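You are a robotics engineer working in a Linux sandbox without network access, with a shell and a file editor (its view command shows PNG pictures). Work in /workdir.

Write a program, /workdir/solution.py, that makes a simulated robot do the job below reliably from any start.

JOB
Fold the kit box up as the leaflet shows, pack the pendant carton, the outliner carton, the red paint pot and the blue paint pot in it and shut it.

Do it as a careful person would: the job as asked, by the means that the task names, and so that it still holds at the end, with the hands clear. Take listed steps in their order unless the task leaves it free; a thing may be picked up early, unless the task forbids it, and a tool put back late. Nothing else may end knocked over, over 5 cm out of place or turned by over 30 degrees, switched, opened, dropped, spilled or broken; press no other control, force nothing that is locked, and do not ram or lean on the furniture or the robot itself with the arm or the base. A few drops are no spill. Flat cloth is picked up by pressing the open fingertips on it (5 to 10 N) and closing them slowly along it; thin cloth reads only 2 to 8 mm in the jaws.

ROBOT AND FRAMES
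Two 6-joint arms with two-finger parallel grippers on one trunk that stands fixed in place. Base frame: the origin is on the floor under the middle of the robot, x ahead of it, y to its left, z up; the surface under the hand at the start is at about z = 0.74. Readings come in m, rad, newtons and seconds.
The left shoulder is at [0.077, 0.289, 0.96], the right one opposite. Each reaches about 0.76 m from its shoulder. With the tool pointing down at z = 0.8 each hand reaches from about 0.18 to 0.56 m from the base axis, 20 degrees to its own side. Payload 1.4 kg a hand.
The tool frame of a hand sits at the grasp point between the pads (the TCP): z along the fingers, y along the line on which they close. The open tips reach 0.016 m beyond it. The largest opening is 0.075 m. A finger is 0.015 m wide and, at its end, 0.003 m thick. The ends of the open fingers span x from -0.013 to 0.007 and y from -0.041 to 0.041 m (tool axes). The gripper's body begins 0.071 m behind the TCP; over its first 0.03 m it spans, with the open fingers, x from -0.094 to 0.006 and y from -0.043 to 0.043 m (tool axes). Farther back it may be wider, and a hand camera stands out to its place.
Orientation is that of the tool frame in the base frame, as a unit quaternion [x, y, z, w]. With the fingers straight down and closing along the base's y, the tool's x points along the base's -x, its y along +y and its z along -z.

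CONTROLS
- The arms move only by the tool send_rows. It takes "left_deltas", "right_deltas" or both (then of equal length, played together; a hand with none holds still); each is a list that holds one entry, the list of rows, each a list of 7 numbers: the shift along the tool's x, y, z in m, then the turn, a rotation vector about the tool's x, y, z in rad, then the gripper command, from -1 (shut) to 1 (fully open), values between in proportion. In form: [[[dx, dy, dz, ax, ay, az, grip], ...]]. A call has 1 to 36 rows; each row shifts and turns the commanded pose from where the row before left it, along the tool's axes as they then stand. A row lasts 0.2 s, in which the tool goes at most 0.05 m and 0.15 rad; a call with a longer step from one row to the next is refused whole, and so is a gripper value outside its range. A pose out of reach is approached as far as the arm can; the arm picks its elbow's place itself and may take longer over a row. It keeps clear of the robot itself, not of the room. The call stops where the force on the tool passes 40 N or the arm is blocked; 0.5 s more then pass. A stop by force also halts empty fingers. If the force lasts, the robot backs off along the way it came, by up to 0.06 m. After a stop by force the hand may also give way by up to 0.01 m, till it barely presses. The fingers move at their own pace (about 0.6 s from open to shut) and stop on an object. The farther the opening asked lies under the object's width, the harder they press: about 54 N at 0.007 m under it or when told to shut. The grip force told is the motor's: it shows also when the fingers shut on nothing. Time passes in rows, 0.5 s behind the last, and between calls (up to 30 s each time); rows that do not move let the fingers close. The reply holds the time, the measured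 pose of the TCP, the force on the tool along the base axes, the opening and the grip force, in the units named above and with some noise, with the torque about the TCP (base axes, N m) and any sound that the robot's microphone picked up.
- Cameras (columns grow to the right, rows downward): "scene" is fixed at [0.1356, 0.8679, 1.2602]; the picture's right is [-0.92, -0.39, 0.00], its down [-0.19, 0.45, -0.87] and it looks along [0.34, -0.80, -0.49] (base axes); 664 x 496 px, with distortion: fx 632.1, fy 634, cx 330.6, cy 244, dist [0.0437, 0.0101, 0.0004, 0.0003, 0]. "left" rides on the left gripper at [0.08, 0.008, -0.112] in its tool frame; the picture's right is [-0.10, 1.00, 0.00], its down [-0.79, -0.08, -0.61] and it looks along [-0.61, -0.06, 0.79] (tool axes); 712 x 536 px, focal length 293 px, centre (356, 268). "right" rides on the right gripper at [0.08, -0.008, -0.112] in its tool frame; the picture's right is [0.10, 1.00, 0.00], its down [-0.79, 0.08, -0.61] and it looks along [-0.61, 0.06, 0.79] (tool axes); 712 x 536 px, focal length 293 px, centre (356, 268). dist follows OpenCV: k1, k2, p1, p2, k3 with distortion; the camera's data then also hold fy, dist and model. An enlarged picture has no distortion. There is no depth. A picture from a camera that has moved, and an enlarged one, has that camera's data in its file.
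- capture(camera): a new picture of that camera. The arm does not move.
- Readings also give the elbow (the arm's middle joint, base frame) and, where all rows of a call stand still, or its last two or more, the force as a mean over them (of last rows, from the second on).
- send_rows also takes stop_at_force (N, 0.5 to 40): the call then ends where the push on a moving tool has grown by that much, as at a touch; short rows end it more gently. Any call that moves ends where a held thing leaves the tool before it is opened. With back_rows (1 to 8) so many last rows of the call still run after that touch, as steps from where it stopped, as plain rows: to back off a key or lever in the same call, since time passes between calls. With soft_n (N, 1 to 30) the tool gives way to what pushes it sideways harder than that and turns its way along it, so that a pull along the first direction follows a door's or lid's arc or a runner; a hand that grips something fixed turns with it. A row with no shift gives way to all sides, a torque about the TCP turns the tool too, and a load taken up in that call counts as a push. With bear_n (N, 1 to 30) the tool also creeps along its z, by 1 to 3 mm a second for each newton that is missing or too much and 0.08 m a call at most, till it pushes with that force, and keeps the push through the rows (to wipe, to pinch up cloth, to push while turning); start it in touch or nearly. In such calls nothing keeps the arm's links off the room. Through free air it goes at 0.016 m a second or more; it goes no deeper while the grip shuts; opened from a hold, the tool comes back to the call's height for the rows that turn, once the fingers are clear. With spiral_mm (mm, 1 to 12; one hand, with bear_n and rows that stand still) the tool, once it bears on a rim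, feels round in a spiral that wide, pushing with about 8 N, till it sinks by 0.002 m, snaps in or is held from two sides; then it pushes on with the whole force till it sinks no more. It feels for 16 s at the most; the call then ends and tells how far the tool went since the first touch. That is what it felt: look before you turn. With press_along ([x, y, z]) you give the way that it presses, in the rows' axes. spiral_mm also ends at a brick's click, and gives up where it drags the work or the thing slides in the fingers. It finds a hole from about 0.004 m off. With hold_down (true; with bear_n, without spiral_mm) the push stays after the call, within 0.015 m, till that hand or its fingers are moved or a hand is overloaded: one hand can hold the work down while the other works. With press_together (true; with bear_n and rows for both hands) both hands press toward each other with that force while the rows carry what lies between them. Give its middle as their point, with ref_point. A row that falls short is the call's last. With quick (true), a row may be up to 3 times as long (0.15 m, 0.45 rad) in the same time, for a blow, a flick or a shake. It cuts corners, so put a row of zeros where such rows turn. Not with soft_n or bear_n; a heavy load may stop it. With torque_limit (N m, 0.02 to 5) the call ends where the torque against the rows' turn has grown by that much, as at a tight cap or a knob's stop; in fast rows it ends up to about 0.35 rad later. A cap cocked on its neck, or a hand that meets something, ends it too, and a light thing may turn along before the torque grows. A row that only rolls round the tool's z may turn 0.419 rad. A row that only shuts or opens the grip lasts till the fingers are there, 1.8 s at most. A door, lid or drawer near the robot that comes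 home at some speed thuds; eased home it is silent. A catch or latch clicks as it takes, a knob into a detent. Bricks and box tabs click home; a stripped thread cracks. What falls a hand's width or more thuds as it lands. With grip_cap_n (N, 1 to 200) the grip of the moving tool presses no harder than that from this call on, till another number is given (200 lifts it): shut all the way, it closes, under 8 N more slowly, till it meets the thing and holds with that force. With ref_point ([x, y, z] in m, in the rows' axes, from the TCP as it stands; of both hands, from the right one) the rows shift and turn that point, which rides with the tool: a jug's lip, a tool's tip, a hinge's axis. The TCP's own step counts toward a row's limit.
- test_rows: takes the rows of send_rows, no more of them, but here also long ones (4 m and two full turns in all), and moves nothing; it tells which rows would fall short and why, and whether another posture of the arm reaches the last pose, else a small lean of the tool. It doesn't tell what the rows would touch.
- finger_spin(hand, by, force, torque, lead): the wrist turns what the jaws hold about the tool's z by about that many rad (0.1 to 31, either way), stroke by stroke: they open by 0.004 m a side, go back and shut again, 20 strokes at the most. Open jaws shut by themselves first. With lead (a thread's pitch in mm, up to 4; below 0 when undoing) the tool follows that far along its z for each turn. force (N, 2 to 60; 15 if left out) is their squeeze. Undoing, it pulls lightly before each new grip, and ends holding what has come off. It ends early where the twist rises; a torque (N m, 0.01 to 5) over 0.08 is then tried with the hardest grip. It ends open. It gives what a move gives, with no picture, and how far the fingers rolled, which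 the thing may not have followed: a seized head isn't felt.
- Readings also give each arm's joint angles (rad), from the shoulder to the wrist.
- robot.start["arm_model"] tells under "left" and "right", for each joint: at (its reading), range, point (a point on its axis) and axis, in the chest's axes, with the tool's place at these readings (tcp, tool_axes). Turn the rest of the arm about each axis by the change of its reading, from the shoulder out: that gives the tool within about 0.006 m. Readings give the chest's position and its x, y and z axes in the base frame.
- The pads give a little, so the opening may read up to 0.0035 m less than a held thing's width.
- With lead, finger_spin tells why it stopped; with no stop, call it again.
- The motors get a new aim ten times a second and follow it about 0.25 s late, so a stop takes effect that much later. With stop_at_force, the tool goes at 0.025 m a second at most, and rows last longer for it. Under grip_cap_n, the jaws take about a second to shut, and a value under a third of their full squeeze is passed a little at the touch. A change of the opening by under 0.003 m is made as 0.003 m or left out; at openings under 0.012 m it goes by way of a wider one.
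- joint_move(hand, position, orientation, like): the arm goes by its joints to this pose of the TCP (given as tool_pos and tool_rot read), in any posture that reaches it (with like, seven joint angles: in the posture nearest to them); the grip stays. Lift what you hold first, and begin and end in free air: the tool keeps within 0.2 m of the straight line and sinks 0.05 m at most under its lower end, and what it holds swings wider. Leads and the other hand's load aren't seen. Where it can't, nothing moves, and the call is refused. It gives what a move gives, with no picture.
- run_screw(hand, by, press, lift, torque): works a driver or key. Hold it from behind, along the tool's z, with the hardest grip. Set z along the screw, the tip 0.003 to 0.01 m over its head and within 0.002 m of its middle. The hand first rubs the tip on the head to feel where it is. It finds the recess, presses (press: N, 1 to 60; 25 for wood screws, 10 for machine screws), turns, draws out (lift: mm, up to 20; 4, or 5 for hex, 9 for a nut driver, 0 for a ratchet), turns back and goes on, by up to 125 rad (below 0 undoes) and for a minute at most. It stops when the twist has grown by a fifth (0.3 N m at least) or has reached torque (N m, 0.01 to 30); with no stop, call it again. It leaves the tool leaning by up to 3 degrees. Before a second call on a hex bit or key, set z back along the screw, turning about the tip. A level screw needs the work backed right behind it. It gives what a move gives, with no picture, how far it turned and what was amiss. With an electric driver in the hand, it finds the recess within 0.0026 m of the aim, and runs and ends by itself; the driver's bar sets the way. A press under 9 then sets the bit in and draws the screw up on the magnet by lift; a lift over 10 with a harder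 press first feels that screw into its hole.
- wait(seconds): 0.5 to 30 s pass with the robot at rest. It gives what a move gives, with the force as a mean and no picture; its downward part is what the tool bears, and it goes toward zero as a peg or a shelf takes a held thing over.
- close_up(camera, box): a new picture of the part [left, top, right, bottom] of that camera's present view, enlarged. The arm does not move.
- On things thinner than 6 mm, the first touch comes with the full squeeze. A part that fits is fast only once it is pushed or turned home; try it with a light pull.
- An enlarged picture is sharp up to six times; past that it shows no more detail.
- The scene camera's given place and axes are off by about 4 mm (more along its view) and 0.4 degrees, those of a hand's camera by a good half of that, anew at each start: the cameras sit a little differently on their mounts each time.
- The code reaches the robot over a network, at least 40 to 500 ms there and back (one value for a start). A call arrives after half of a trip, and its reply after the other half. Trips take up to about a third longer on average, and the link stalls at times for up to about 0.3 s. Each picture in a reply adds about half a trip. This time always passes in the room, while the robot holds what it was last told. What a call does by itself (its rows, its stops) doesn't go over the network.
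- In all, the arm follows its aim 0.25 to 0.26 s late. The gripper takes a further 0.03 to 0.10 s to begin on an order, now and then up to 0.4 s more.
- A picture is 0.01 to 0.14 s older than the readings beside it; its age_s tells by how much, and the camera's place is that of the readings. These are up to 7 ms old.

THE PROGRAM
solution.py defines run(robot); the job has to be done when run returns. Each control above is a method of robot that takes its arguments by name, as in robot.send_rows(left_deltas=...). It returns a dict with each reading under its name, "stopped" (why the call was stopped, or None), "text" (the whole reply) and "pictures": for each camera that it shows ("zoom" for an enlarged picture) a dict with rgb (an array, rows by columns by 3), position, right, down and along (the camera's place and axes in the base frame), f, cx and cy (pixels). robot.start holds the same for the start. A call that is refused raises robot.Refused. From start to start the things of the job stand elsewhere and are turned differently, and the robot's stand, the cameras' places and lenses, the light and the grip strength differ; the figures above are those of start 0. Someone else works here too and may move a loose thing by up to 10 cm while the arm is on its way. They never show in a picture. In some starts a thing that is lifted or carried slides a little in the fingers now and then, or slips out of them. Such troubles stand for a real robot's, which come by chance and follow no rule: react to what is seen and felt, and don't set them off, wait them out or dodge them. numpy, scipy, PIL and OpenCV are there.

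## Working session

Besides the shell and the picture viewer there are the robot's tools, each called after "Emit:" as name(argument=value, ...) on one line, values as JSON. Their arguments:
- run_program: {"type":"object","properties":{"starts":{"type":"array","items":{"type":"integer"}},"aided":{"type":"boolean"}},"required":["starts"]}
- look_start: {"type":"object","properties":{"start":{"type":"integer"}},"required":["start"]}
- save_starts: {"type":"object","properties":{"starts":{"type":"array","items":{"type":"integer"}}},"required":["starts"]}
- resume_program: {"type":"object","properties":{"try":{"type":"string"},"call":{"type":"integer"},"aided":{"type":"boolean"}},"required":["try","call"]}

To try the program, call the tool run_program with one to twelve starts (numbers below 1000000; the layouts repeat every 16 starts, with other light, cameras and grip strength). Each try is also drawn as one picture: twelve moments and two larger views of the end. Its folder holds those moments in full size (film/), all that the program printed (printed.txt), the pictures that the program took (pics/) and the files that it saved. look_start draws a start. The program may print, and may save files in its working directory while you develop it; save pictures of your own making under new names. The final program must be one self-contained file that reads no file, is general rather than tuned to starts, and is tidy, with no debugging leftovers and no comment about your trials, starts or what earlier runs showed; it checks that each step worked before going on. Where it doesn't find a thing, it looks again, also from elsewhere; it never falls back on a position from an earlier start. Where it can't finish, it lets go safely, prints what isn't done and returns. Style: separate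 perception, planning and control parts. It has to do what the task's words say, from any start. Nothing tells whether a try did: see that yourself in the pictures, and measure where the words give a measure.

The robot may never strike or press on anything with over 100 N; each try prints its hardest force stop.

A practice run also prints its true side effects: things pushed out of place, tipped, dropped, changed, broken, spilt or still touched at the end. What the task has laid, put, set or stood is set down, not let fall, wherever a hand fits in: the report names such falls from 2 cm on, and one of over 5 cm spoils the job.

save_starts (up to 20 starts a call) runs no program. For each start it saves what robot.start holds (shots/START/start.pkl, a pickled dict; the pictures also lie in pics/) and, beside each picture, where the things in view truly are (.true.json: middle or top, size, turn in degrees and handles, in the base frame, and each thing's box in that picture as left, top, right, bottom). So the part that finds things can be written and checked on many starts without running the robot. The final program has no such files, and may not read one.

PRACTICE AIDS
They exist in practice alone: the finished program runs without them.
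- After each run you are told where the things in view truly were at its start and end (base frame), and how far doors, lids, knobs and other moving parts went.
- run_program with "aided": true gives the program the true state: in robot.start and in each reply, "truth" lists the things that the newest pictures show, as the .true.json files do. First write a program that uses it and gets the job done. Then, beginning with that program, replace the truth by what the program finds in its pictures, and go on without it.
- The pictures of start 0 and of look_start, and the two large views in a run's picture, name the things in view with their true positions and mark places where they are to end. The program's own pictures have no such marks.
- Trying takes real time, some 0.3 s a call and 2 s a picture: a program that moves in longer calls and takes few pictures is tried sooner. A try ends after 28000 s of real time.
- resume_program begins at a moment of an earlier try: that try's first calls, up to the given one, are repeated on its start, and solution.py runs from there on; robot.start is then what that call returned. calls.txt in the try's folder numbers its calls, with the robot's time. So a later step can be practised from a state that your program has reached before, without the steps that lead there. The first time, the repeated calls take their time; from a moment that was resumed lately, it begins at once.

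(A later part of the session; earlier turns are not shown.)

```bash
cd /workdir; sed -n 360,703p src/d_planning.py
```

```text
            if score > best.score:
                best = Push(hand, path, holder, score)
            if holder.p is None or score > 0.55:
                break
            grown = swept_spheres(arms[other], [replace(holder, grip=0.0)]) + (0, 0, 0, 15)
            eased = np.array([ease(arms[hand], room, p, turns, TIP, 0, ignore=ignore, others=grown) for p in points])
    return best


def plan_ear(arms, room, name):
    """A fingertip sweeps the ear round its crease, far past square. It pushes low, or it would fold the side
    instead. The side gives way a little all the same; after a front ear, the finger rights it."""
    box, side, end = room.box, 1 if name[-1] == "+" else -1, 1 if name.startswith("back") else -1
    edge, first = 76.5 + 53 * cosd(box.angles["side" + name[-1]]), box.angles[name]

    def stroke(x, y, z, angle=None, push=0.0, allowed=0.0, weight=0.01, dwell=0.0):
        facing = None if angle is None else box.R @ vec(-side * cosd(angle), -end * sind(angle), 0)
        goal = Goal(box.at(side * x, end * y, z), dwell=dwell, force=push * facing if push else 0 * X)
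        return Stroke(goal, facing, max(53 - z, 0), allowed, weight)

    def sweep(angle, push=1.0, dwell=0.0, off=5.0, z=None):
        early = angle < 60
        return stroke(80 - 39 * sind(angle) + off * cosd(angle), 78 + 36 * cosd(angle) + off * sind(angle),
                      z or min(15 + angle / 12, 21), angle, push, -3 if early else 8, 0.04 if early else 0.015, dwell)

    if first < 25:
        way = [stroke(edge + 20, 118, 85), stroke(edge + 20, 118, 15, 0), stroke(85, 118, 15, 0, 0.7, -3, 0.04)]
    else:
        way = [sweep(first, 0, off=28, z=85), sweep(first, 0, off=28)]
    way += [sweep(angle) for angle in (25, 50, 75, 100, 120, 135) if angle > first]
    way += [sweep(157, dwell=14), sweep(120, 0), sweep(85, 0), stroke(34, 96, 45), stroke(34, 96, 100)]
    if end < 0:
        way += [stroke(116, 60, 100), stroke(112, 60, 42, 0, 0, 8), stroke(95, 60, 42, 0, 0, 8),
                stroke(78, 60, 42, 0, 1.2, 8, dwell=2), stroke(102, 60, 46, 0, 0, 8), stroke(102, 60, 100)]
    places = [(x, end * y) for y in (-40, -70, -108) for x in (0, -side * 35, side * 35)]
    return plan_strokes(arms, room, way, room.supported(places), [name])


def ways_across(box, way, x=0.0, asides=(-35, -28, -20, -10, 0, 10, 20)):
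    """The paths that follow a way in the box's middle plane with the jaws closing along it, and their costs.
    A row of the way holds y, z, the lean toward +y, the opening, the finger that is meant (+1, -1, 0 for
    their middle), the force along y and z, and the dwell."""
    variants, away = list(itertools.product((1, -1), asides)), np.sign(box.R[0, 0])
    paths = [[Goal(box.at(away * x, y, z), box.R @ turn(X, -lean) @ tool_turn(90 - 90 * side, away * aside),
                   fingertip(side * finger, opening), opening, box.R @ vec(0, along, upward), dwell=dwell)
              for y, z, lean, opening, finger, along, upward, dwell in way] for side, aside in variants]
    return paths, np.array([0.006 * (abs(aside) - np.abs(asides).min()) for _, aside in variants])


def plan_across(arms, room, way, places, ignore, *placing):
    return plan_push(arms, room, *ways_across(room.box, way, *placing), room.supported(places), ignore)


def plan_alone(arm, room, way, x=0.0, **around):
    """A way across for one given hand."""
    paths, costs = ways_across(room.box, way, x)
    scores = rate_paths(arm, room, paths, **around) - costs
    return Push(arm.name, paths[scores.argmax()], None, scores.max())


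def on_inner_wall(wall, slope, reach, above=0.0):
    """y and z of a point of the inner wall, with the front wall and the inner wall at these slopes."""
    return (-81.5 - 59.8 * cosd(wall) - reach * cosd(slope) - above * sind(slope),
            CARD / 2 + 59.8 * sind(wall) + reach * sind(slope) - above * cosd(slope))


FRONT_PARTS = family("front") + ["front ear+", "front ear-"]


def plan_raise(arms, room):
    """The jaws take the inner wall and lift the front wall by it."""
    first = room.box.angles["top"] + room.box.angles["inner"]

    def row(wall, slope, reach, opening, force=0.0, dwell=0.0):
        return (*on_inner_wall(wall, slope, reach), slope - 90, opening, 0, force * sind(wall), force * cosd(wall), dwell)

    edge, height = on_inner_wall(0, min(first, 60), 50)
    low = max(height - 24, 6)
    way = [(edge - 22, z, -30, 62, -1, 0, 0, 0) for z in (70, low)] + [(edge + 2, low, -30, 48, -1, 0, 0, 0)]
    way += [row(0, 60, 22, 24, 0.1), row(0, 60, 22, 0, 0.1), row(2, 90, 22, 0, 0.1, 7)]
    way += [row(wall, 90 + wall * 0.25, 22, 0, 3) for wall in (15, 30, 45, 60)]
    way += [row(72, 108, 22, 0, 2.5, 7), row(44, 95, 22, 0), row(44, 95, 22, 44), row(44, 95, 80, 44)]
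    return plan_across(arms, room, way, [(x, y) for y in (25, 42, 55) for x in (0, -30, 30)], FRONT_PARTS)


def plan_roll(arms, room):
    """One finger pushes the front wall upright and rolls the inner wall over; then the jaws pinch both."""
    wall, knee = room.box.angles["front"], room.box.angles["top"] + room.box.angles["inner"]

    def row(wall, knee, opening, force, reach=36.0, above=3.0):
        slope = wall + knee
        return (*on_inner_wall(wall, slope, reach, above), np.interp(slope, (190, 250), (-20, -2)), opening, 1,
                force * np.interp(slope, (100, 180, 240), (1, 0, -0.3)), force * np.interp(slope, (100, 160), (0, -1)), 0)

    y, z, *rest = start = row(wall, knee, 55, 0, 24, 20)
    way = [(y, z + 55, *rest), start]  # near the crease at first, or the inner wall would give way too soon
    way += [row(angle, knee + give, 55, force, 21, 4) for angle, give, force
            in ((min(wall + 12, 64), 2, 1), (70, 4, 1.5), (84, 6, 2.5), (93, 8, 3))]
    way += [row(*each) for each in ((92, 72, 55, 2.5, 30), (91, 92, 55, 3.5), (91, 112, 52, 4), (90, 135, 46, 4), (88, 155, 38, 4))
            if each[1] > knee + 12]
    way += [(-78, 15, -2, 24, 0, 0, 0, 0), (-78, 15, -2, 0, 0, 0, 0, 0)]
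    return plan_across(arms, room, way, [(x, y) for y in (65, 108, 160) for x in (0, -35, 35)], FRONT_PARTS, -46, (-22,))


@dataclass
class Latch:
    roll: Push
    press: Goal
    score: float


def plan_latch(arms, room):
    roll = plan_roll(arms, room)
    if roll.score < 0:
        return Latch(roll, Goal(), roll.score)
    box = room.box.folded(ROLLED)
    ridge = box.at(np.sign(box.R[0, 0]) * 56, -74.5, 59.5)
    turns, leans = downward_turns(10, (-10, -5, 0, 5, 10))
    across = np.abs(turns[:, :, 0] @ box.R[:, 1]) > 0.75  # the fingertips' long side finds the narrow top
    choose = plan_hold(arms[HANDS[roll.hand == "left"]], replace(room, box=box), ridge[None], (turns[across], leans[across]), 32)
    press, score = choose(swept_spheres(arms[roll.hand], roll.path[-1:]), roll.score)
    return Latch(roll, replace(press, tip=TIP), score)


LID_PARTS = family("back")


def on_lid(wall, lid, reach, depth=0.0):
    """y and z of a point that rides with the lid: reach from its crease, depth toward its inner side."""
    slope = wall + lid
    return (81.5 + 53 * cosd(wall) + reach * cosd(slope) - depth * sind(slope),
            CARD / 2 + 53 * sind(wall) + reach * sind(slope) + depth * cosd(slope))


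def plan_lift_lid(arms, room):
    """The jaws take the flap and lift the lid and the back wall by it."""
    first, flap = room.box.angles["back"], room.box.angles["flap"]

    def row(wall, lid, reach, opening, force=0.0, dwell=0.0):
        lean = np.clip(90 - wall - lid - flap, -20, 32)
        bent = 90 - lean - wall - lid if force else flap
        return (*on_lid(wall, lid, 155 + reach * cosd(bent), reach * sind(bent)), lean, opening, 0,
                -force * sind(wall), force * cosd(wall), dwell)

    way = [row(first, 0, 90, 44), row(first, 0, 23, 44), row(first, 0, 23, 0), row(first, 3, 23, 0, 0.5)]
    way += [row(wall, 7, 23, 0, 1) for wall in (12, 26, 40, 52, 64) if wall > first] + [row(76, 6, 23, 0, 1, 18)]
    way += [row(58, 4, 23, 0, 0.3), row(40, 0, 23, 0), row(40, 0, 23, 44), row(40, 0, 65, 44)]
    return plan_across(arms, room, way, [(x, y) for y in (-10, 10, -30) for x in (0, -25, 25)], LID_PARTS)


AJAR = 64.0  # the lid's angle at which the wings are in the tray and the flap is still over it


@dataclass
class Shutting:
    """The rear hand pushes the lid over while the fore hand stops the box. Then the rear hand stops the box
    with one finger and lowers the lid with the other, while the fore hand tucks the flap in."""
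    stop: Push
    over: Push
    tuck: Push
    lower: Push
    press: Push

    @property
    def score(self):
        return min(part.score for part in (self.stop, self.over, self.tuck, self.lower, self.press))


def plan_shut(arms, room):
    box = room.box
    rear, fore = (arms[name] for name in (HANDS if box.R[1, 1] > 0 else HANDS[::-1]))
    wall, lid, flap = (box.angles[name] for name in ("back", "lid", "flap"))

    def push(wall, lid, reach, force, off=0.0, stopping=0.0):
        slope = wall + lid
        depth, lean = np.interp(slope, (110, 155), (-4.5, -2)), np.interp(slope, (50, 100, 155, 180), (38, 32, 35, 22))
        return (*on_lid(wall, lid, reach, depth - off), lean, np.interp(slope, (25, 70), (15, 67)), -1,
                -force * sind(slope) - stopping, force * cosd(slope), 0)

    y, z, _, *rest = start = push(wall, lid, 132, 0, 28)
    way = [(y + 28, z + 25, 30, *rest), start, push(wall + 6, lid + 3, 132, 1)]
    way += [push(angle, max(lid, 6), reach, 1) for angle, reach in ((60, 128), (73, 105), (86, 78)) if angle > wall + 10]
    way += [push(91, angle, 58, 3) for angle in (15, 28, 40, 49, 57, AJAR) if angle > lid]
    lowering = [push(90, angle, 58, 3.5, 0, stopping) for angle, stopping in zip((AJAR, 67, 71, 75, 79, 85), (2, 3, 3, 3, 3, 2))]
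    whole = plan_alone(rear, room, way + lowering, 20, ignore=LID_PARTS + ["back ear+", "back ear-"])

    def tuck(lid, flap, force, off=0.0):
        reach = 153.5 + 29 * cosd(flap) + (3 + off) * sind(flap)
        slope = 90 + lid + flap
        return (*on_lid(90, lid, reach, 29 * sind(flap) - (3 + off) * cosd(flap)), -35, 0, 0,
                -force * sind(slope), force * cosd(slope), 0)

    ajar = replace(room, box=box.folded({"back": 90, "lid": AJAR}))
    touched = LID_PARTS + FRONT_PARTS
    tucking = [(-135, 60, -35, 0, 0, 0, 0, 0), (-135, 115, -35, 0, 0, 0, 0, 0), tuck(AJAR, flap, 0, 14), tuck(AJAR, flap + 5, 0.5),
               tuck(AJAR, 97, 1.5), tuck(AJAR, 116, 3)]
    tucking += [tuck(angle, 182 - angle, 3) for angle in (67, 71, 74, 77)] + [(-100, 95, -35, 0, 0, 0, 0, 0)]
    stop = [(y, z, -35, 0, 0, 0, 0, 0) for y, z in ((-120, 75), (-100, 40), (-86, 40))]
    press = [(-60, 105, -15, 0, 0, 0, 0, 0), (-55, 66, -15, 0, 0, 0, -2, 0), (-55, 55, -15, 0, 0, 0, -7, 18), (-60, 110, -15, 0, 0, 0, 0, 0)]
    front = plan_alone(fore, ajar, stop + tucking + press, ignore=touched)
    split = len(stop), len(stop) + len(tucking)
    return Shutting(replace(front, path=front.path[:split[0]]), replace(whole, path=whole.path[:len(way)]),
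                    replace(front, path=front.path[split[0]:split[1]]), replace(whole, path=whole.path[len(way):]),
                    replace(front, path=front.path[split[1]:]))


# --- Moving the box ----------------------------------------------------------------------

def stations(room, x, y, yaw):
    """Places for the box around a preferred one, the nearest first. They are mirrored if its lid is on the right."""
    offsets = block_points((0, -15, 15, -30, 30, 45, 60), (0, -25, 25, -50, 50, 80), (0, -12, 12, -24, 24, 36, 48))
    for dx, dy, turned in offsets[np.argsort(np.linalg.norm(offsets / (15, 25, 12), axis=1), kind="stable")]:
        place = (x + dx, y + dy, yaw + turned) if abs(room.box.yaw) < 115 else (x + dx, -y - dy, 180 - yaw - turned)
        if room.footing(room.box.moved(*place)) >= 0:
            yield room.box.moved(*place)


def plan_slide(arms, room, target):
    """The best way to pinch a raised side and slide the box straight to the target."""
    box, plans = room.box, [Push("", [], None, -np.inf)]
    for name, sign in (("side+", 1), ("side-", -1)):
        slope, paths, costs = np.clip(box.angles[name], 62, 90), [], []
        if box.angles[name] < 50:
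            continue
        for place, flip, aside in itertools.product((0, 45, -45), (90, -90), (-25, -12, 0, 12, 25)):
            R = turn(Y, sign * (90 - slope)) @ turn(X, aside) @ tool_turn(flip)

            def goal(share, reach, opening):
                at = box.toward(target, share)
                return Goal(at.at(sign * (76.5 + reach * cosd(slope)), place, 2.5 + reach * sind(slope)), at.R @ R, TIP,
                            opening, speed=12)

            paths.append([goal(0, 90, 44), goal(0, 30, 44), goal(0, 30, 0), goal(0, 30, 0)]
                         + [goal(share, 30, 0) for share in np.linspace(0, 1, 7)[1:]] + [goal(1, 30, 44), goal(1, 90, 44)])
            costs.append(0.004 * abs(aside))
        for hand, arm in arms.items():
            scores = np.minimum(rate_paths(arm, room, [path[:3] for path in paths], ignore=[name]),
                                rate_paths(arm, replace(room, box=None, items={}), paths)) - costs
            plans.append(Push(hand, paths[scores.argmax()], None, scores.max()))
    return max(plans, key=lambda plan: plan.score)


def swept(box, target):
    return [box.toward(target, share) for share in np.linspace(0, 1, int(box.apart(target) / 15) + 2)]


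def plan_stage(arms, room, target):
    """The place nearest to the target that the box can be slid to in one go, and how."""
    box = room.box
    stages = [box.toward(target, *shares) for shares in itertools.product((1, 0.6, 0.3, 0), repeat=2) if any(shares)]
    for stage in sorted(stages, key=target.apart):
        if min(map(room.footing, swept(box, stage))) >= min(room.footing(box) - 2, -8) and abs(wrapped(stage.yaw - box.yaw)) < 50:
            plan = plan_slide(arms, room, stage)
            if plan.score > 0.3:
                return stage, plan
    raise Trouble("the box cannot be slid to where the hands can work on it")


# --- Moving the items --------------------------------------------------------------------

PADS = TIP + vec(-4, 0, -10)  # where the fingers take an item
HOVER = 50.0


@dataclass
class Transfer:
    hand: str = ""
    item: Item = None
    target: Item = None
    grasp: np.ndarray = None  # the tool's orientation in the item's frame
    height: float = 0.0  # of the pads over the item's bottom
    width: float = 0.0
    score: float = -np.inf

    def goal(self, item, above=0.0, play=None):
        return Goal(item.at(0, 0, self.height + above), turn(Z, item.yaw) @ self.grasp, PADS,
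                    None if play is None else min(self.width + play, MAX_OPENING), speed=10)


def plan_transfer(arms, room, item, targets, costs):
    """How to take an item to one of the targets, each of which has a cost."""
    yaws = range(0, 360, 30 if not item.label else 90 if item.size[0] == item.size[1] else 180)
    ways = block_points(yaws, (0, 12, 24, 34, 42, -12, -24, -34), (0, 8, -8))
    grasps = turn(Z, ways[:, 0]) @ DOWN @ turn(X, ways[:, 2]) @ turn(Y, -ways[:, 1])
    corners = np.array([fingertip(side, item.size[1], edge) - PADS for side in (1, -1) for edge in (6, -7)])
    heights = 4 - (grasps[:, 2] @ corners.T).min(1)
    awkward = 0.005 * np.abs(ways[:, 1] - 5) + 0.04 * np.abs(ways[:, 2])
    room, best = replace(room, floor=TABLE - 10), Transfer()

    def rate(arm, place, play, chosen):
        p, R = place.origin + heights[chosen, None] * Z, turn(Z, place.yaw) @ grasps[chosen]
        opening = min(item.size[1] + play, MAX_OPENING)
        return np.minimum(*(ease(arm, room, p + above * Z, R, PADS, opening, working=False, ignore=[item.name], room_for=9.0)
                            for above in (0, HOVER + 25)))

    for hand, arm in arms.items():
        taking = rate(arm, item, 16, slice(None))
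        chosen = np.argsort(awkward - taking)[:min(40, (taking > 0.1).sum())]
        for target, cost in zip(targets, costs) if len(chosen) else ():
            if 1 - cost > best.score:
                scores = np.minimum(taking[chosen], rate(arm, target, 8, chosen)) - awkward[chosen] - cost
                if scores.max() > best.score:
                    i = chosen[scores.argmax()]
                    best = Transfer(hand, item, target, grasps[i], heights[i], item.size[1], scores.max())
    return best


def turned_copies(item, origin, yaw):
    """The item at a place, turned in all ways that look alike."""
    step = 30 if not item.label else 90 if item.size[0] == item.size[1] else 180
    return [replace(item, origin=origin, yaw=yaw + each) for each in range(0, 360, step)]


def level_distance(points, cloud):
    return sphere_distance(points * (1, 1, 0), np.column_stack([cloud[:, :2], np.zeros((len(cloud), 2))]))


def plan_clearing(arms, room, item, boxes):
    """How to set an item aside, clear of the box at all of some places."""
    spots = block_points(np.arange(230, 600, 20), np.arange(-500, 560, 20), (TABLE,))
    gaps = [(room.table.support(spots) - 35) * 2, room.scenery_distance(spots) - 60,
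            level_distance(spots, np.vstack([box.cloud()[::3] for box in boxes])) - item.size[0] / 2 - 30]
    gaps += [other.distance(spots) - item.size[0] / 2 - 12 for other in room.items.values() if other.name != item.name]
    gap = np.min(gaps, 0)
    reach = np.linalg.norm(np.abs(spots[:, :2]) - (380, 300), axis=1)
    costs = (np.linalg.norm(spots - item.origin, axis=1) + 2 * reach - 8 * np.minimum(gap, 30) + 240) / 2000
    order = [i for i in np.argsort(costs) if gap[i] > 0]
    for batch in (order[:8], order[8:80:6], order[80::20]):
        options = [(replace(item, origin=spots[i], yaw=item.yaw + turned), costs[i] - costs[order[0]] + abs(turned) / 1000)
                   for i in batch for turned in (0, 45, -45, 90, -90)]
        plan = plan_transfer(arms, room, item, *zip(*options)) if options else Transfer()
        if plan.score > 0:
            break
    return plan


SLOTS = {"pendant carton": (-28, 32, 0), "outliner carton": (36, 22, 90),
         "red paint pot": (-41, -28, 0), "blue paint pot": (3, -31, 0)}


def plan_packing(arms, room, item):
    x, y, yaw = SLOTS[item.name]
    targets = turned_copies(item, room.box.at(x, y, CARD), room.box.yaw + yaw)
    return plan_transfer(arms, room, item, targets, [0.0] * len(targets))
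```

```bash
cd /workdir; cat src/f_job.py; sed -n 300,340p src/e_control.py
```

```text
# ======================================================================================
# The job
# ======================================================================================

FOLDING_PLACE, ROLLING_PLACE, SHUTTING_PLACE = (372, 40, 0), (372, 125, 14), (372, 15, 0)


@dataclass
class Step:
    """A fold: how it is planned and done, and how far it has come."""
    what: str
    place: tuple  # where the box lies best for it
    plan: callable  # of the room
    do: callable  # of the plan; gives the angles that creases should have afterward
    creases: tuple  # those that may end at any angle
    wanted: float  # angle of the first of them that needs no further attempt
    least: float  # angle with which the job goes on after several attempts
    good: float = 0.45  # score of a plan that is good enough


class Job:
    def __init__(self, robot):
        self.rig = Rig(robot)
        self.room, self.arms = self.rig.room, self.rig.arms

    def take_stock(self):
        rig, room, views = self.rig, self.room, []
        for _ in range(2):
            views += rig.survey()
            if rig.find_box(views):
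                room.table = find_table(views)
                room.leaflet = room.table and find_leaflet(views, room.table)
            if room.leaflet and all([rig.find_item(views, item.name) for item in ITEMS]):
                break
        else:
            raise Trouble("blank, table, leaflet and items were not all found")
        for hand in list(rig.hands.values())[::-1]:
            rig.calibrate(hand)

    # --- Making room

    def move_item(self, name, plan_of, done):
        """Carries an item as planned till it is where it should be."""
        for _ in range(5):
            if done(self.room.items[name]):
                return
            plan = plan_of(self.room.items[name])
            if plan.score < -0.2:
                raise Trouble(f"no hand can move the {name}")
            try:
                Carrying(self.rig, plan).run()
            except Trouble as trouble:
                self.recover(trouble, 12)
                self.search(name)
        if not done(self.room.items[name]):
            raise Trouble(f"the {name} could not be put where it belongs")

    def search(self, name):
        rig = self.rig
        self.room.items.pop(name, None)
        views = rig.survey()
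        if not rig.find_item(views, name):
            views.append(rig.best_view(self.room.box.at(0, 0, 0), Tracker.PLACE))
            if not rig.find_item(views, name):
                raise Trouble(f"the {name} is nowhere to be seen")

    def in_the_way(self, item, boxes, gap):
        return min(item.distance(box.cloud() * (1, 1, 0) + (TABLE + 10) * Z).min() for box in boxes) < gap

    def set_aside(self, item, boxes, gap):
        later = [next(stations(self.room, *place), self.room.box) for place in (FOLDING_PLACE, ROLLING_PLACE, SHUTTING_PLACE)]
        self.move_item(item.name, lambda item: plan_clearing(self.arms, self.room, item, boxes + later),
                       lambda item: not self.in_the_way(item, boxes, gap))

    def move_box(self, target):
        for _ in range(6):
            if self.room.box.apart(target) < 14:
                return
            stage, _ = plan_stage(self.arms, replace(self.room, items={}), target)
            way = swept(self.room.box, stage)
            for item in list(self.room.items.values()):
                if item.origin[2] == TABLE and self.in_the_way(item, way[2:], 14):
                    self.set_aside(item, way, 14)
            stage, plan = plan_stage(self.arms, self.room, target)
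            slide_box(self.rig, plan)
            self.look_over(stage)

    def arrange(self, step):
        """A plan for a step, after the box and the items were moved if they had to be."""
        room = self.room
        bare = replace(room, items={name: item for name, item in room.items.items() if item.origin[2] > TABLE})
        best, target = step.plan(bare).score, None
        if best < step.good and max(room.box.angles["side+"], room.box.angles["side-"]) > 50:
            for station in itertools.islice(stations(room, *step.place), 40):
                score = step.plan(replace(bare, box=station)).score
                if score > best + 0.05:
                    best, target = score, station
                if best >= step.good + 0.05:
                    break
        if target is not None:
            self.move_box(target)
        plan = step.plan(room)
        for gap in (30, 60, 90):
            for item in list(room.items.values()):
                if (item.origin[2] == TABLE and plan.score < step.good and self.in_the_way(item, [room.box], gap)
                        and step.plan(replace(room, items={})).score > plan.score + 0.1):
                    self.set_aside(item, [room.box], gap)
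                    plan = step.plan(room)
        if plan.score < 0:
            raise Trouble("the hands cannot get at the box")
        return plan

    # --- Folding

    def recover(self, trouble, play=MAX_OPENING):
        print("Trying again:", trouble)
        self.room.caution += 8 * ("would meet" in str(trouble))
        self.rig.withdraw(play)

    def look_over(self, expected, loose=()):
        for _ in range(3):
            try:
                return self.rig.inspect(expected, loose)
            except Trouble as trouble:
                self.recover(trouble)
        raise Trouble("the box is not to be seen as it should be")

    def carry_out(self, step):
        room = self.room
        room.caution = 0.0
        for room.attempt in range(8):
            try:
                expected = step.do(self.arrange(step))
            except Trouble as trouble:
                self.recover(trouble)
                expected = {}
            self.look_over(room.box.folded(expected), step.creases[:1] if expected is LATCHED else step.creases)
            if room.box.angles[step.creases[0]] >= np.interp(room.attempt, (0, 4), (step.wanted, step.least)):
                room.attempt = 0
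                return
        raise Trouble(f"{step.what} did not work")

    def levering(self, fold, place, wanted=None):
        """The steps that lift a panel off the table and, if an angle is wanted, push it far past square."""
        rig, name = self.rig, fold.name

        def plan_of(room):
            return plan_lever(self.arms, room, fold, rig.parked_spheres())

        steps = [Step(f"lifting the {name}", place, plan_of, lambda plan: {name: Levering(rig, plan).lift(37)}, (name,), 35, 30, 0.7)]
        if wanted:
            steps.append(Step(f"folding the {name}", place, plan_of, lambda plan: {name: Levering(rig, plan).push_over()},
                              (name,), wanted, wanted - 6, 0.7))
        return steps

    def pushing(self, what, place, plan_of, expected, wanted, least):
        def push(plan):
            Pushing(self.rig, plan).run()
            return expected

        return Step(what, place, lambda room: plan_of(self.arms, room), push, tuple(expected), wanted, least)

    def folding_steps(self):
        sides = [self.levering(Fold(name, 53, (0, -25, 25, -50, 50), 14, 27, 135, 7, 13), FOLDING_PLACE, 79) for name in ("side+", "side-")]
        steps = sum(sorted(sides, key=lambda steps: -steps[0].plan(replace(self.room, items={})).score), [])
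        steps += self.levering(Fold("inner", 49.7, (0, -12, 12), 4, 18, 95), FOLDING_PLACE)
        for name in ("back ear+", "back ear-", "front ear+", "front ear-"):
            steps.append(self.pushing(f"folding the {name}", FOLDING_PLACE, partial(plan_ear, name=name), {name: 90}, 86 if name[0] == "b" else 80, 70))
        steps.append(self.pushing("raising the front wall", ROLLING_PLACE, plan_raise, {"front": 44, "inner": 52}, 33, 25))
        steps.append(Step("latching the front wall", ROLLING_PLACE, lambda room: plan_latch(self.arms, room),
                          lambda plan: Latching(self.rig, plan).run(), ("front", "inner"), 84, 84))
        for name in ("wing+", "wing-"):
            steps += self.levering(Fold(name, 45, (230, 215, 245), 20, 34, 156, 7), SHUTTING_PLACE, 86)
        steps += self.levering(Fold("flap", 43, (0, -15, 15), 20, 30, 113, 0), SHUTTING_PLACE, 60)
        steps.append(self.pushing("raising the lid", SHUTTING_PLACE, plan_lift_lid, {"back": 36, "lid": 0}, 24, 15))
        return steps

    def shutting_step(self):
        def shut(plan):
            shut_lid(self.rig, plan)
            return dict.fromkeys(LID_PARTS, 90)

        return Step("shutting the lid", SHUTTING_PLACE, lambda room: plan_shut(self.arms, room), shut, ("lid", "back"), 85, 83)

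    # --- Packing

    def place_for_packing(self):
        for _ in range(3):
            try:
                return self.arrange(self.shutting_step())
            except Trouble as trouble:
                self.recover(trouble)
                self.look_over(self.room.box)

    def pack(self, name):
        def inside(item):
            return np.abs(self.room.box.local(item.corners())[:, :2]).max() < 66

        def plan_of(item):
            plan = plan_packing(self.arms, self.room, item)
            return plan if plan.score > 0 else plan_clearing(self.arms, self.room, item, [self.room.box])

        self.move_item(name, plan_of, inside)

    def tasks(self):
        """What is to be done, in order: pairs of words and an action."""
        tasks = [(step.what, partial(self.carry_out, step)) for step in self.folding_steps()]
        tasks.append(("placing the box", self.place_for_packing))
        tasks += [(f"packing the {item.name}", partial(self.pack, item.name)) for item in ITEMS]
        return tasks + [("shutting the lid", partial(self.carry_out, self.shutting_step()))]


def run(robot):
    job, left = Job(robot), ["everything"]
    try:
        job.take_stock()
        tasks = job.tasks()
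        for number, (_, action) in enumerate(tasks):
            left = [what for what, _ in tasks[number:]]
            action()
        print("The box is folded, packed and shut.")
    except Trouble as trouble:
        print(f"Stopped: {trouble}. Not done: {', '.join(left)}.")
    try:
        job.rig.withdraw()
        for hand in job.rig.hands.values():
            job.rig.park(hand)
    except Trouble as trouble:
        print(f"The hands could not be parked: {trouble}.")
            self.expect(box, 15, 4)
        return box is not None and self.confirm(views) >= 2

    def find_item(self, views, name):
        room = self.room
        item = find_item(views, next(item for item in ITEMS if item.name == name),
                         lambda points: (room.table.support(points) > -12) & (room.leaflet.distance(points) > 10))
        if item is not None:
            room.items[name] = item
        return item is not None

    def calibrate(self, hand):
        """Measures an arm's errors against the flat blank."""
        views = []
        for y in (0, 120, -40):
            views.append(self.best_view(self.room.box.at(0, y, 0), Tracker.ERRORS[hand.name][Arm.LASTING], views, [hand.name], MAX_OPENING))
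            self.take_in(views[-1], 45)
        self.tracker.see_fingertips(views)

    def sight(self, hand, was, point, obstacles=()):
        """Looks at the box from where a hand is about to touch it. Gives how far a point of it has moved."""
        self.expect(self.room.box, 2.0, 0.7)
        share = self.take_in(self.view(hand, obstacles))
        shift = self.room.box.at(*was.local(point)) - point
        if share is not None and share < 0.4 or np.linalg.norm(shift) > 15:
            raise Trouble("the box is not where it was")
        return shift

    def inspect(self, box, loose=()):
        """Measures the box after it was handled: it should be like this one, but loose creases may have any angle."""
        wanted = np.r_[Tracker.PLACE, self.tracker.angles(loose)]
        for attempt in range(2):
            if attempt:
                box = locate_box(self.survey(), box) or box
            self.expect(box, 10, 5)
            target = np.mean([box.middle(name) for name in ("base", *loose, *loose)], 0)
            views = [self.best_view(target, wanted)]
            for _ in range(2):
                views.append(self.best_view(target, wanted, views))
                before = self.tracker.state, self.tracker.covariance
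                if self.confirm(views, loose) >= 2:
```

```bash
cd /workdir; cat src/a_geometry.py src/b_models.py
```

```text
"""Fold a mailer box from its flat blank, pack four things in it and shut it.

Lengths are in millimetres, forces in newtons, joint angles in radians, all other angles in degrees.
The parts: geometry, models (box, arm), perception, planning, control, and the job itself.
"""
import itertools
import re
from contextlib import suppress
from dataclasses import dataclass, field, replace
from functools import cached_property, partial

import cv2
import numpy as np
from scipy.spatial.transform import Rotation

# ======================================================================================
# Geometry
# ======================================================================================

X, Y, Z = np.eye(3)
DOWN = np.diag([-1.0, 1.0, -1.0])  # fingers down, closing along y


class Trouble(Exception):
    """A step of the job could not be done."""


def vec(*values):
    return np.array(values, float)


def unit(v):
    return v / np.linalg.norm(v, axis=-1, keepdims=True)


def sind(degrees):
    return np.sin(np.radians(degrees))


def cosd(degrees):
    return np.cos(np.radians(degrees))


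def wrapped(degrees):
    return (degrees + 180) % 360 - 180


def exp_rot(v):
    """Rotation matrices of rotation vectors, for any leading shape."""
    v = np.asarray(v, float)
    return Rotation.from_rotvec(v.reshape(-1, 3)).as_matrix().reshape(v.shape + (3,))


def log_rot(R):
    return Rotation.from_matrix(R.reshape(-1, 3, 3)).as_rotvec().reshape(R.shape[:-1])


def turn(axis, degrees):
    return exp_rot(np.radians(np.asarray(degrees, float))[..., None] * axis)


def apply(R, v):
    return np.einsum("...ij,...j->...i", R, v)


def transposed(R):
    return np.swapaxes(R, -1, -2)


def tool_turn(yaw, lean_x=0.0, lean_y=0.0):
    """The tool pointing down, turned by yaw, its upper end leaning toward +x and +y."""
    return exp_rot(np.radians([-lean_y, lean_x, 0.0])) @ turn(Z, yaw) @ DOWN


def inside_polygon(polygon, points):
    a = np.asarray(polygon, float)
    b = np.roll(a, -1, 0)
    x, y = points[:, :1], points[:, 1:2]
    with np.errstate(divide="ignore", invalid="ignore"):
        crossing = (b[:, 0] - a[:, 0]) * (y - a[:, 1]) / (b[:, 1] - a[:, 1]) + a[:, 0]
    return (((a[:, 1] > y) != (b[:, 1] > y)) & (x < crossing)).sum(1) % 2 == 1


def block_points(xs, ys, zs):
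    return np.array(list(itertools.product(xs, ys, zs)), float)


def block_distance(points, low, high):
    """Signed distance of points from an axis-aligned block."""
    out = np.maximum(low - points, points - high)
    return np.linalg.norm(np.maximum(out, 0), axis=-1) + np.minimum(out.max(-1), 0)


# ======================================================================================
# Model of the box
# ======================================================================================
# Box frame: origin on the table under the middle of the base, y toward the lid, z up.

CARD = 3.0  # thickness
TABLE = 740.0  # the arms' errors are reckoned so that the table is at this height


@dataclass
class Panel:
    parent: str
    pivot: tuple  # a point of its crease, in the flat blank
    axis: tuple  # direction of its crease
    outline: list


def mirrored(outline):
    return [(-x, y) for x, y in outline[::-1]]


def make_panels():
    def whole(half):
        return half + mirrored(half)

    panels = {
        "base": Panel("", (0, 0), (1, 0), whole([(76.5, -81.5), (76.5, 81.5)])),
        "front": Panel("base", (0, -81.5), (-1, 0), whole([(77.5, -134.5), (77.5, -81.5)])),
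        "top": Panel("front", (0, -134.5), (-1, 0), whole([(73.5, -141.3), (73.5, -134.5)])),
        "inner": Panel("top", (0, -141.3), (-1, 0),
                       whole([(24, -191), (25.5, -194), (58, -194), (59.5, -191), (70.5, -191), (73.5, -141.3)])),
        "back": Panel("base", (0, 81.5), (1, 0), whole([(76.5, 81.5), (76.5, 134.5)])),
        "lid": Panel("back", (0, 134.5), (1, 0), whole([(72.3, 134.5), (72.3, 288)])),
        "flap": Panel("lid", (0, 288), (1, 0), whole([(67, 288), (56, 331)])),
    }
    side = [(76.5, -78.2), (129.5, -78.2), (129.5, 78.2), (76.5, 78.2)]
    ear = [(79.7, 78.2), (127.7, 78.2), (127.7, 119), (118, 137), (79.7, 137)]
    wing = [(72, 138.5), (81, 140), (90, 146), (99, 156), (108, 170), (117, 189), (117, 262), (72, 279)]
    for sign, mark, placed in ((1, "+", list), (-1, "-", mirrored)):
        panels["side" + mark] = Panel("base", (76.5 * sign, 0), (0, -sign), placed(side))
        panels["back ear" + mark] = Panel("side" + mark, (0, 78.2), (1, 0), placed(ear))
        panels["front ear" + mark] = Panel("side" + mark, (0, -78.2), (-1, 0),
                                           placed([(x, -y) for x, y in ear[::-1]]))
        panels["wing" + mark] = Panel("lid", (72 * sign, 0), (0, -sign), placed(wing))
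    return panels


PANELS = make_panels()
CREASES = list(PANELS)[1:]
GRID = block_points(np.arange(-128, 130, 8), np.arange(-190, 332, 8), (0,))
FACES = {name: GRID[inside_polygon(panel.outline, GRID)] for name, panel in PANELS.items()}
PIVOTS, AXES = (np.array([vec(*getattr(PANELS[name], key), 0) for name in CREASES]) for key in ("pivot", "axis"))


def family(name):
    """A panel and all that hang on it."""
    return [name] + [n for child, panel in PANELS.items() if panel.parent == name for n in family(child)]


ROLLED = {"front": 90, "top": 56, "inner": 120, "side+": 89, "side-": 89, "front ear+": 90, "front ear-": 90}
LATCHED = ROLLED | {"top": 79, "inner": 101}


def rest_angle(folded_to):
    """The angle that a crease springs back to after it was held for a while."""
    return 0.6 * folded_to


@dataclass
class Box:
    R: np.ndarray
    origin: np.ndarray
    angles: dict = field(default_factory=lambda: dict.fromkeys(PANELS, 0.0))

    def at(self, x, y, z):
        return self.origin + self.R @ vec(x, y, z)

    def local(self, points):
        return (points - self.origin) @ self.R

    def folded(self, angles):
        return replace(self, angles={**self.angles, **angles})

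    @property
    def yaw(self):
        return np.degrees(np.arctan2(self.R[1, 0], self.R[0, 0]))

    @property
    def latched(self):
        return self.angles["front"] > 80 and self.angles["top"] > 70

    def moved(self, x, y, yaw):
        return replace(self, R=turn(Z, yaw), origin=vec(x, y, self.origin[2]))

    def toward(self, other, share, turn_share=None):
        """The box on its way to the place of another."""
        x, y, _ = self.origin + share * (other.origin - self.origin)
        return self.moved(x, y, self.yaw + (share if turn_share is None else turn_share) * wrapped(other.yaw - self.yaw))

    def apart(self, other):
        """About how far its parts are from those of another."""
        return np.linalg.norm(other.origin - self.origin) + 2.5 * abs(wrapped(other.yaw - self.yaw))

    def frames(self):
        """For each panel, the map (R, t) from the flat blank's mid-plane to the room."""
        frames = {"base": (self.R, self.at(0, 0, CARD / 2))}
        for name, fold, pivot in zip(CREASES, turn(AXES, [self.angles[name] for name in CREASES]), PIVOTS):
            R, t = frames[PANELS[name].parent]
            frames[name] = (R @ fold, R @ (pivot - fold @ pivot) + t)
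        return frames

    def middle(self, name):
        R, t = self.frames()[name]
        return R @ vec(*np.mean(PANELS[name].outline, 0), 0) + t

    def cloud(self):
        """Points all over the card."""
        return np.vstack([FACES[name] @ R.T + t for name, (R, t) in self.frames().items()])

    def hinges(self):
        """A point of each crease, and the direction of each."""
        R, t = (np.array(each)[1:] for each in zip(*self.frames().values()))
        return apply(R, PIVOTS) + t, apply(R, AXES)

    def crease(self, name):
        """A point of a panel's crease, its direction, the way out of the parent, the parent's normal."""
        panel = PANELS[name]
        R, t = self.frames()[panel.parent]
        axis, normal = R @ vec(*panel.axis, 0), R[:, 2]
        return R @ vec(*panel.pivot, 0) + t, axis, np.cross(normal, axis), normal

    def distance(self, points, ignore=()):
        """Distance of points from the panels that are off the table."""
        nearest = np.full(points.shape[:-1], 999.0)
        for name, (R, t) in self.frames().items():
            outline = np.array(PANELS[name].outline, float)
            if name not in ignore and self.local(outline @ R[:, :2].T + t)[:, 2].max() > 2 * CARD:
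                low, high = vec(*outline.min(0), -CARD / 2), vec(*outline.max(0), CARD / 2)
                nearest = np.minimum(nearest, block_distance((points - t) @ R, low, high))
        return nearest


# ======================================================================================
# Models of the other things
# ======================================================================================

@dataclass
class Placed:
    """Something that stands on a level surface."""
    origin: np.ndarray = None
    yaw: float = 0.0

    def at(self, x, y, z):
        return self.origin + turn(Z, self.yaw) @ vec(x, y, z)

    def local(self, points):
        return (points - self.origin) @ turn(Z, self.yaw)


class Table(Placed):
    """Its near right corner; x runs along the wall, y along the near edge."""

    def support(self, points):
        """How far points are from the edges; negative beyond them."""
        return self.local(points)[..., :2].min(-1)

    def wall_distance(self, points):
        return self.local(points)[..., 1]


class Leaflet(Placed):
    """The middle of its bottom edge; it leans back toward its x."""
    WIDTH, DEPTH, HEIGHT = 420.0, 180.0, 265.0

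    def distance(self, points):
        x, y, z = np.moveaxis(self.local(points), -1, 0)
        before = (self.DEPTH * z - self.HEIGHT * x) / np.hypot(self.DEPTH, self.HEIGHT)
        return np.hypot(np.maximum(np.maximum(before, z - self.HEIGHT), 0), np.maximum(np.abs(y) - self.WIDTH / 2 - 15, 0))


@dataclass
class Item(Placed):
    """A thing to pack: a carton with a white label, or a pot with a coloured lid."""
    name: str = ""
    size: tuple = ()
    colour: str = None  # of the lid, or of the stripe beside the label
    label: float = 0.0  # its width; a pot has none

    def corners(self):
        length, width, height = self.size
        return np.array([self.at(*corner) for corner in block_points((-length / 2, length / 2), (-width / 2, width / 2), (0, height))])

    def distance(self, points):
        local, (length, width, height) = self.local(points), self.size
        if not self.label:
            local = np.stack([np.linalg.norm(local[..., :2], axis=-1), 0 * local[..., 1], local[..., 2]], -1)
        return block_distance(local, vec(-length / 2, -width / 2, 0), vec(length / 2, width / 2, height))


ITEMS = [Item(name="pendant carton", size=(52, 52, 20), colour="green", label=39),
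         Item(name="outliner carton", size=(85, 28, 20), label=21),
         Item(name="red paint pot", size=(39, 39, 24), colour="red"),
         Item(name="blue paint pot", size=(39, 39, 24), colour="blue")]


# ======================================================================================
# Model of an arm
# ======================================================================================

HANDS = ("left", "right")
MOVING_JOINTS = [0, 1, 3, 4, 5, 6]  # the third of the seven readings never changes
STIFFNESS = vec(80, 80, 80, 10, 10, 10) * 1e3  # N mm / rad
DEAD_BAND = vec(0.007, 0.018, 0.013, 0.012, 0.011, 0.013)  # lag that the joints' friction causes
GIVE = vec(0.8, 0.8, 0.9, 7, 7, 5) * 1e-6  # rad / N mm that the motors do not read
MAX_OPENING = 75.0
TIP = vec(0, 0, 15.5)  # end of the shut fingers in the tool frame


def fingertip(side, opening, edge=0.0):
    """End of the pad of one finger (side +1 or -1) in the tool frame."""
    return TIP + vec(edge, side * opening / 2, 0)


def hand_spheres(opening):
    """Spheres (x, y, z, radius) in the tool frame that stand for the hand, the fingers' ends first."""
    spheres = []
    for height, thickness, back, count in ((1, 3, -6, 2), (12, 4.5, -17, 3), (25, 6, -30, 4), (42, 12, -50, 5),
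                                           (58, 19, -70, 5), (70, 23, -85, 5)):
        radius = thickness / 2
        for x, side in itertools.product(np.linspace(6 - radius, back, count), (1, -1)):
            spheres.append((x, side * (opening / 2 + radius), TIP[2] - height, radius))
    spheres += [(x, y, -84, 20) for x in (-78, -44, -10) for y in (-26, 0, 26)]
    spheres += [(x, side * (opening / 2 + 10), -86, 16) for x in (-80, -8) for side in (1, -1)]
    spheres += [(-44, 0, z, 34) for z in (-115, -145, -178)] + [(-82, 0, -108, 20)]
    spheres += [(x, 0, -120, 12) for x in (10, 32, 54)] + [(86, 0, -114, 25)]
    return np.array(spheres)


FINGER_ENDS = 10  # so many of the first spheres may touch the work


class Arm:
    """Kinematics in closed form, with this arm's own errors as far as they have been measured."""

    MOUNT, SHOULDER, UPPER, FOREARM, WRIST = vec(60, -300, 960), 20.0, 264.0, vec(-60, 245), 74.0
    TOOL = vec(44, 0, 166.3)
    ZERO_TURN = np.array([[1.0, 0, 0], [0, 0, 1], [0, -1, 0]])
    # The errors: lasting and posture-bound offsets of the joints, shift and droop of the mount,
    # shift and turn of the camera on the hand.
    LASTING, LOCAL, SHIFT, DROOP, LENS, LENS_TURN = (slice(a, b) for a, b in zip((0, 6, 12, 15, 16, 19), (6, 12, 15, 16, 19, 22)))
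    ERROR_SPREAD = np.r_[np.radians([0.6, 0.8, 0.8, 2.5, 2.5, 2.5] + [0.22] * 6), [25] * 3, 0.012, [2.5] * 3, [0.005] * 3]

    def __init__(self, name, start):
        self.name = name
        self.mirror = vec(1, -1 if name == "left" else 1, 1)
        model = start["arm_model"][name]
        self.limits = np.array(model["range"])[MOVING_JOINTS].T
        self.limits[0, 2] = 0.45  # keeps the elbow bent
        self.start_joints = np.array(model["at"])[MOVING_JOINTS]
        self.errors = np.zeros(len(self.ERROR_SPREAD))
        p, R = self.pose(self.start_joints)
        picture = start["pictures"][name]
        self.lens = R.T @ (np.array(picture["position"]) * 1e3 - p)
        self.lens_turn = R.T @ camera_axes(picture)
        self.focal, self.centre = picture["f"], vec(picture["cx"], picture["cy"])

    def chain(self, q):
        """Axes of the joints, a point on each, and the tool's pose, as the motors read them."""
        q = np.asarray(q, float)
        R = exp_rot(q[..., :1] * Z)
        at = self.MOUNT + 0 * q[..., :3]
        axes, points = [R[..., 2]], [at]
        links = (self.SHOULDER * X, self.UPPER * Z, self.FOREARM[0] * X + self.FOREARM[1] * Z, self.WRIST * Z, 0 * X)
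        for joint, (axis, link) in enumerate(zip((Y, Y, Y, X, Y), links), 1):
            at = at + R @ link
            axes.append(R @ axis)
            points.append(at)
            R = R @ exp_rot(q[..., joint, None] * axis)
        R = R @ self.ZERO_TURN
        m = self.mirror
        return (np.stack(axes, -2) * m * m[1], np.stack(points, -2) * m, (at + R @ self.TOOL) * m,
                R * np.outer(m, m))

    def pose(self, q):
        return self.chain(q)[2:]

    def joints(self, p, R):
        """Joint readings for a pose of the tool; nan where it is too far."""
        R = R * np.outer(self.mirror, self.mirror)
        wrist = p * self.mirror - R @ self.TOOL - self.MOUNT
        q1 = np.arctan2(wrist[..., 1], wrist[..., 0])
        Q = exp_rot(-q1[..., None] * Z) @ R @ self.ZERO_TURN.T
        q5 = np.arccos(np.clip(Q[..., 1, 1], -1, 1))
        q6 = np.arctan2(Q[..., 1, 0], -Q[..., 1, 2])
        pitch = np.arctan2(Q[..., 0, 1], Q[..., 2, 1]) % (2 * np.pi)
        out = np.hypot(wrist[..., 0], wrist[..., 1]) - self.SHOULDER - self.WRIST * np.sin(pitch)
        up = wrist[..., 2] - self.WRIST * np.cos(pitch)
        forearm = np.linalg.norm(self.FOREARM)
        with np.errstate(invalid="ignore"):
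            bend = np.arccos((out ** 2 + up ** 2 - self.UPPER ** 2 - forearm ** 2) / (2 * self.UPPER * forearm))
        q2 = np.arctan2(out, up) - np.arctan2(forearm * np.sin(bend), self.UPPER + forearm * np.cos(bend))
        q3 = bend - np.arctan2(*self.FOREARM)
        return np.stack([q1, q2, q3, pitch - q2 - q3, q5, q6], -1)

    def torques(self, q, force, point):
        """Joint torques with which a point of the tool exerts a force."""
        axes, points, p, R = self.chain(q)
        arms = (p + apply(R, point))[..., None, :] - points
        return (axes * np.cross(arms, np.asarray(force)[..., None, :])).sum(-1)

    def dead_band(self, q):
        """The lag from friction, which grows with the load on shoulder and elbow."""
        points = self.chain(q)[1]
        stretch = np.clip((np.linalg.norm((points[4] - points[0])[:2]) - 350) / 130, -1, 1)
        return DEAD_BAND * (1 + stretch * vec(0, 0.45, 0.3, 0, 0, 0))

    def misreading(self, q, errors):
        return errors[..., self.LASTING] + errors[..., self.LOCAL] + GIVE * self.torques(q, -14.0 * Z, vec(-44, 0, -100))

    def mounting(self, errors):
        """The turn and the shift that take the arm from where it is told to stand to where it stands."""
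        droop, mount = exp_rot(errors[..., self.DROOP] * Y), self.MOUNT * self.mirror
        return droop, mount - droop @ mount + errors[..., self.SHIFT]

    def true_pose(self, q, errors=None):
        errors = self.errors if errors is None else errors
        (p, R), (droop, shift) = self.pose(q + self.misreading(q, errors)), self.mounting(errors)
        return apply(droop, p) + shift, droop @ R

    def true_joints(self, p, R):
        """Joint readings at which the tool truly has this pose."""
        droop, shift = self.mounting(self.errors)
        true = self.joints((p - shift) @ droop, droop.T @ R)
        return true - self.misreading(np.nan_to_num(true) - self.errors[self.LASTING], self.errors)

    def lens_pose(self, errors):
        """The camera in the tool frame."""
        return self.lens + errors[..., self.LENS], exp_rot(errors[..., self.LENS_TURN]) @ self.lens_turn

    def camera_pose(self, q, errors=None):
        errors = self.errors if errors is None else errors
        (p, R), (lens, lens_turn) = self.true_pose(q, errors), self.lens_pose(errors)
        return p + apply(R, lens), R @ lens_turn

    def margin(self, q):
        """Distance from the nearest joint limit; negative beyond it."""
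        return np.nan_to_num(np.minimum(q - self.limits[0], self.limits[1] - q), nan=-9.0).min(-1)

    def spheres(self, q, opening):
        """Middles and radii of the spheres that stand for hand and arm."""
        axes, points, p, R = self.chain(np.nan_to_num(q) + self.errors[self.LASTING])
        hand = hand_spheres(opening)
        middles = [p[..., None, :] + hand[:, :3] @ transposed(R)]
        elbow, wrist = points[..., 2:3, :], points[..., 3:4, :]
        middles.append(points[..., 4:5, :] - 62 * self.mirror[1] * axes[..., 4:5, :])
        middles.append(wrist + (elbow - wrist) * np.linspace(0, 1, 5)[:, None])
        droop, shift = self.mounting(self.errors)
        return np.concatenate(middles, -2) @ droop.T + shift, np.r_[hand[:, 3], 42, 42, 40, 40, 40, 44]


def camera_axes(picture):
    return Rotation.from_matrix(np.array([picture["right"], picture["down"], picture["along"]]).T).as_matrix()
```

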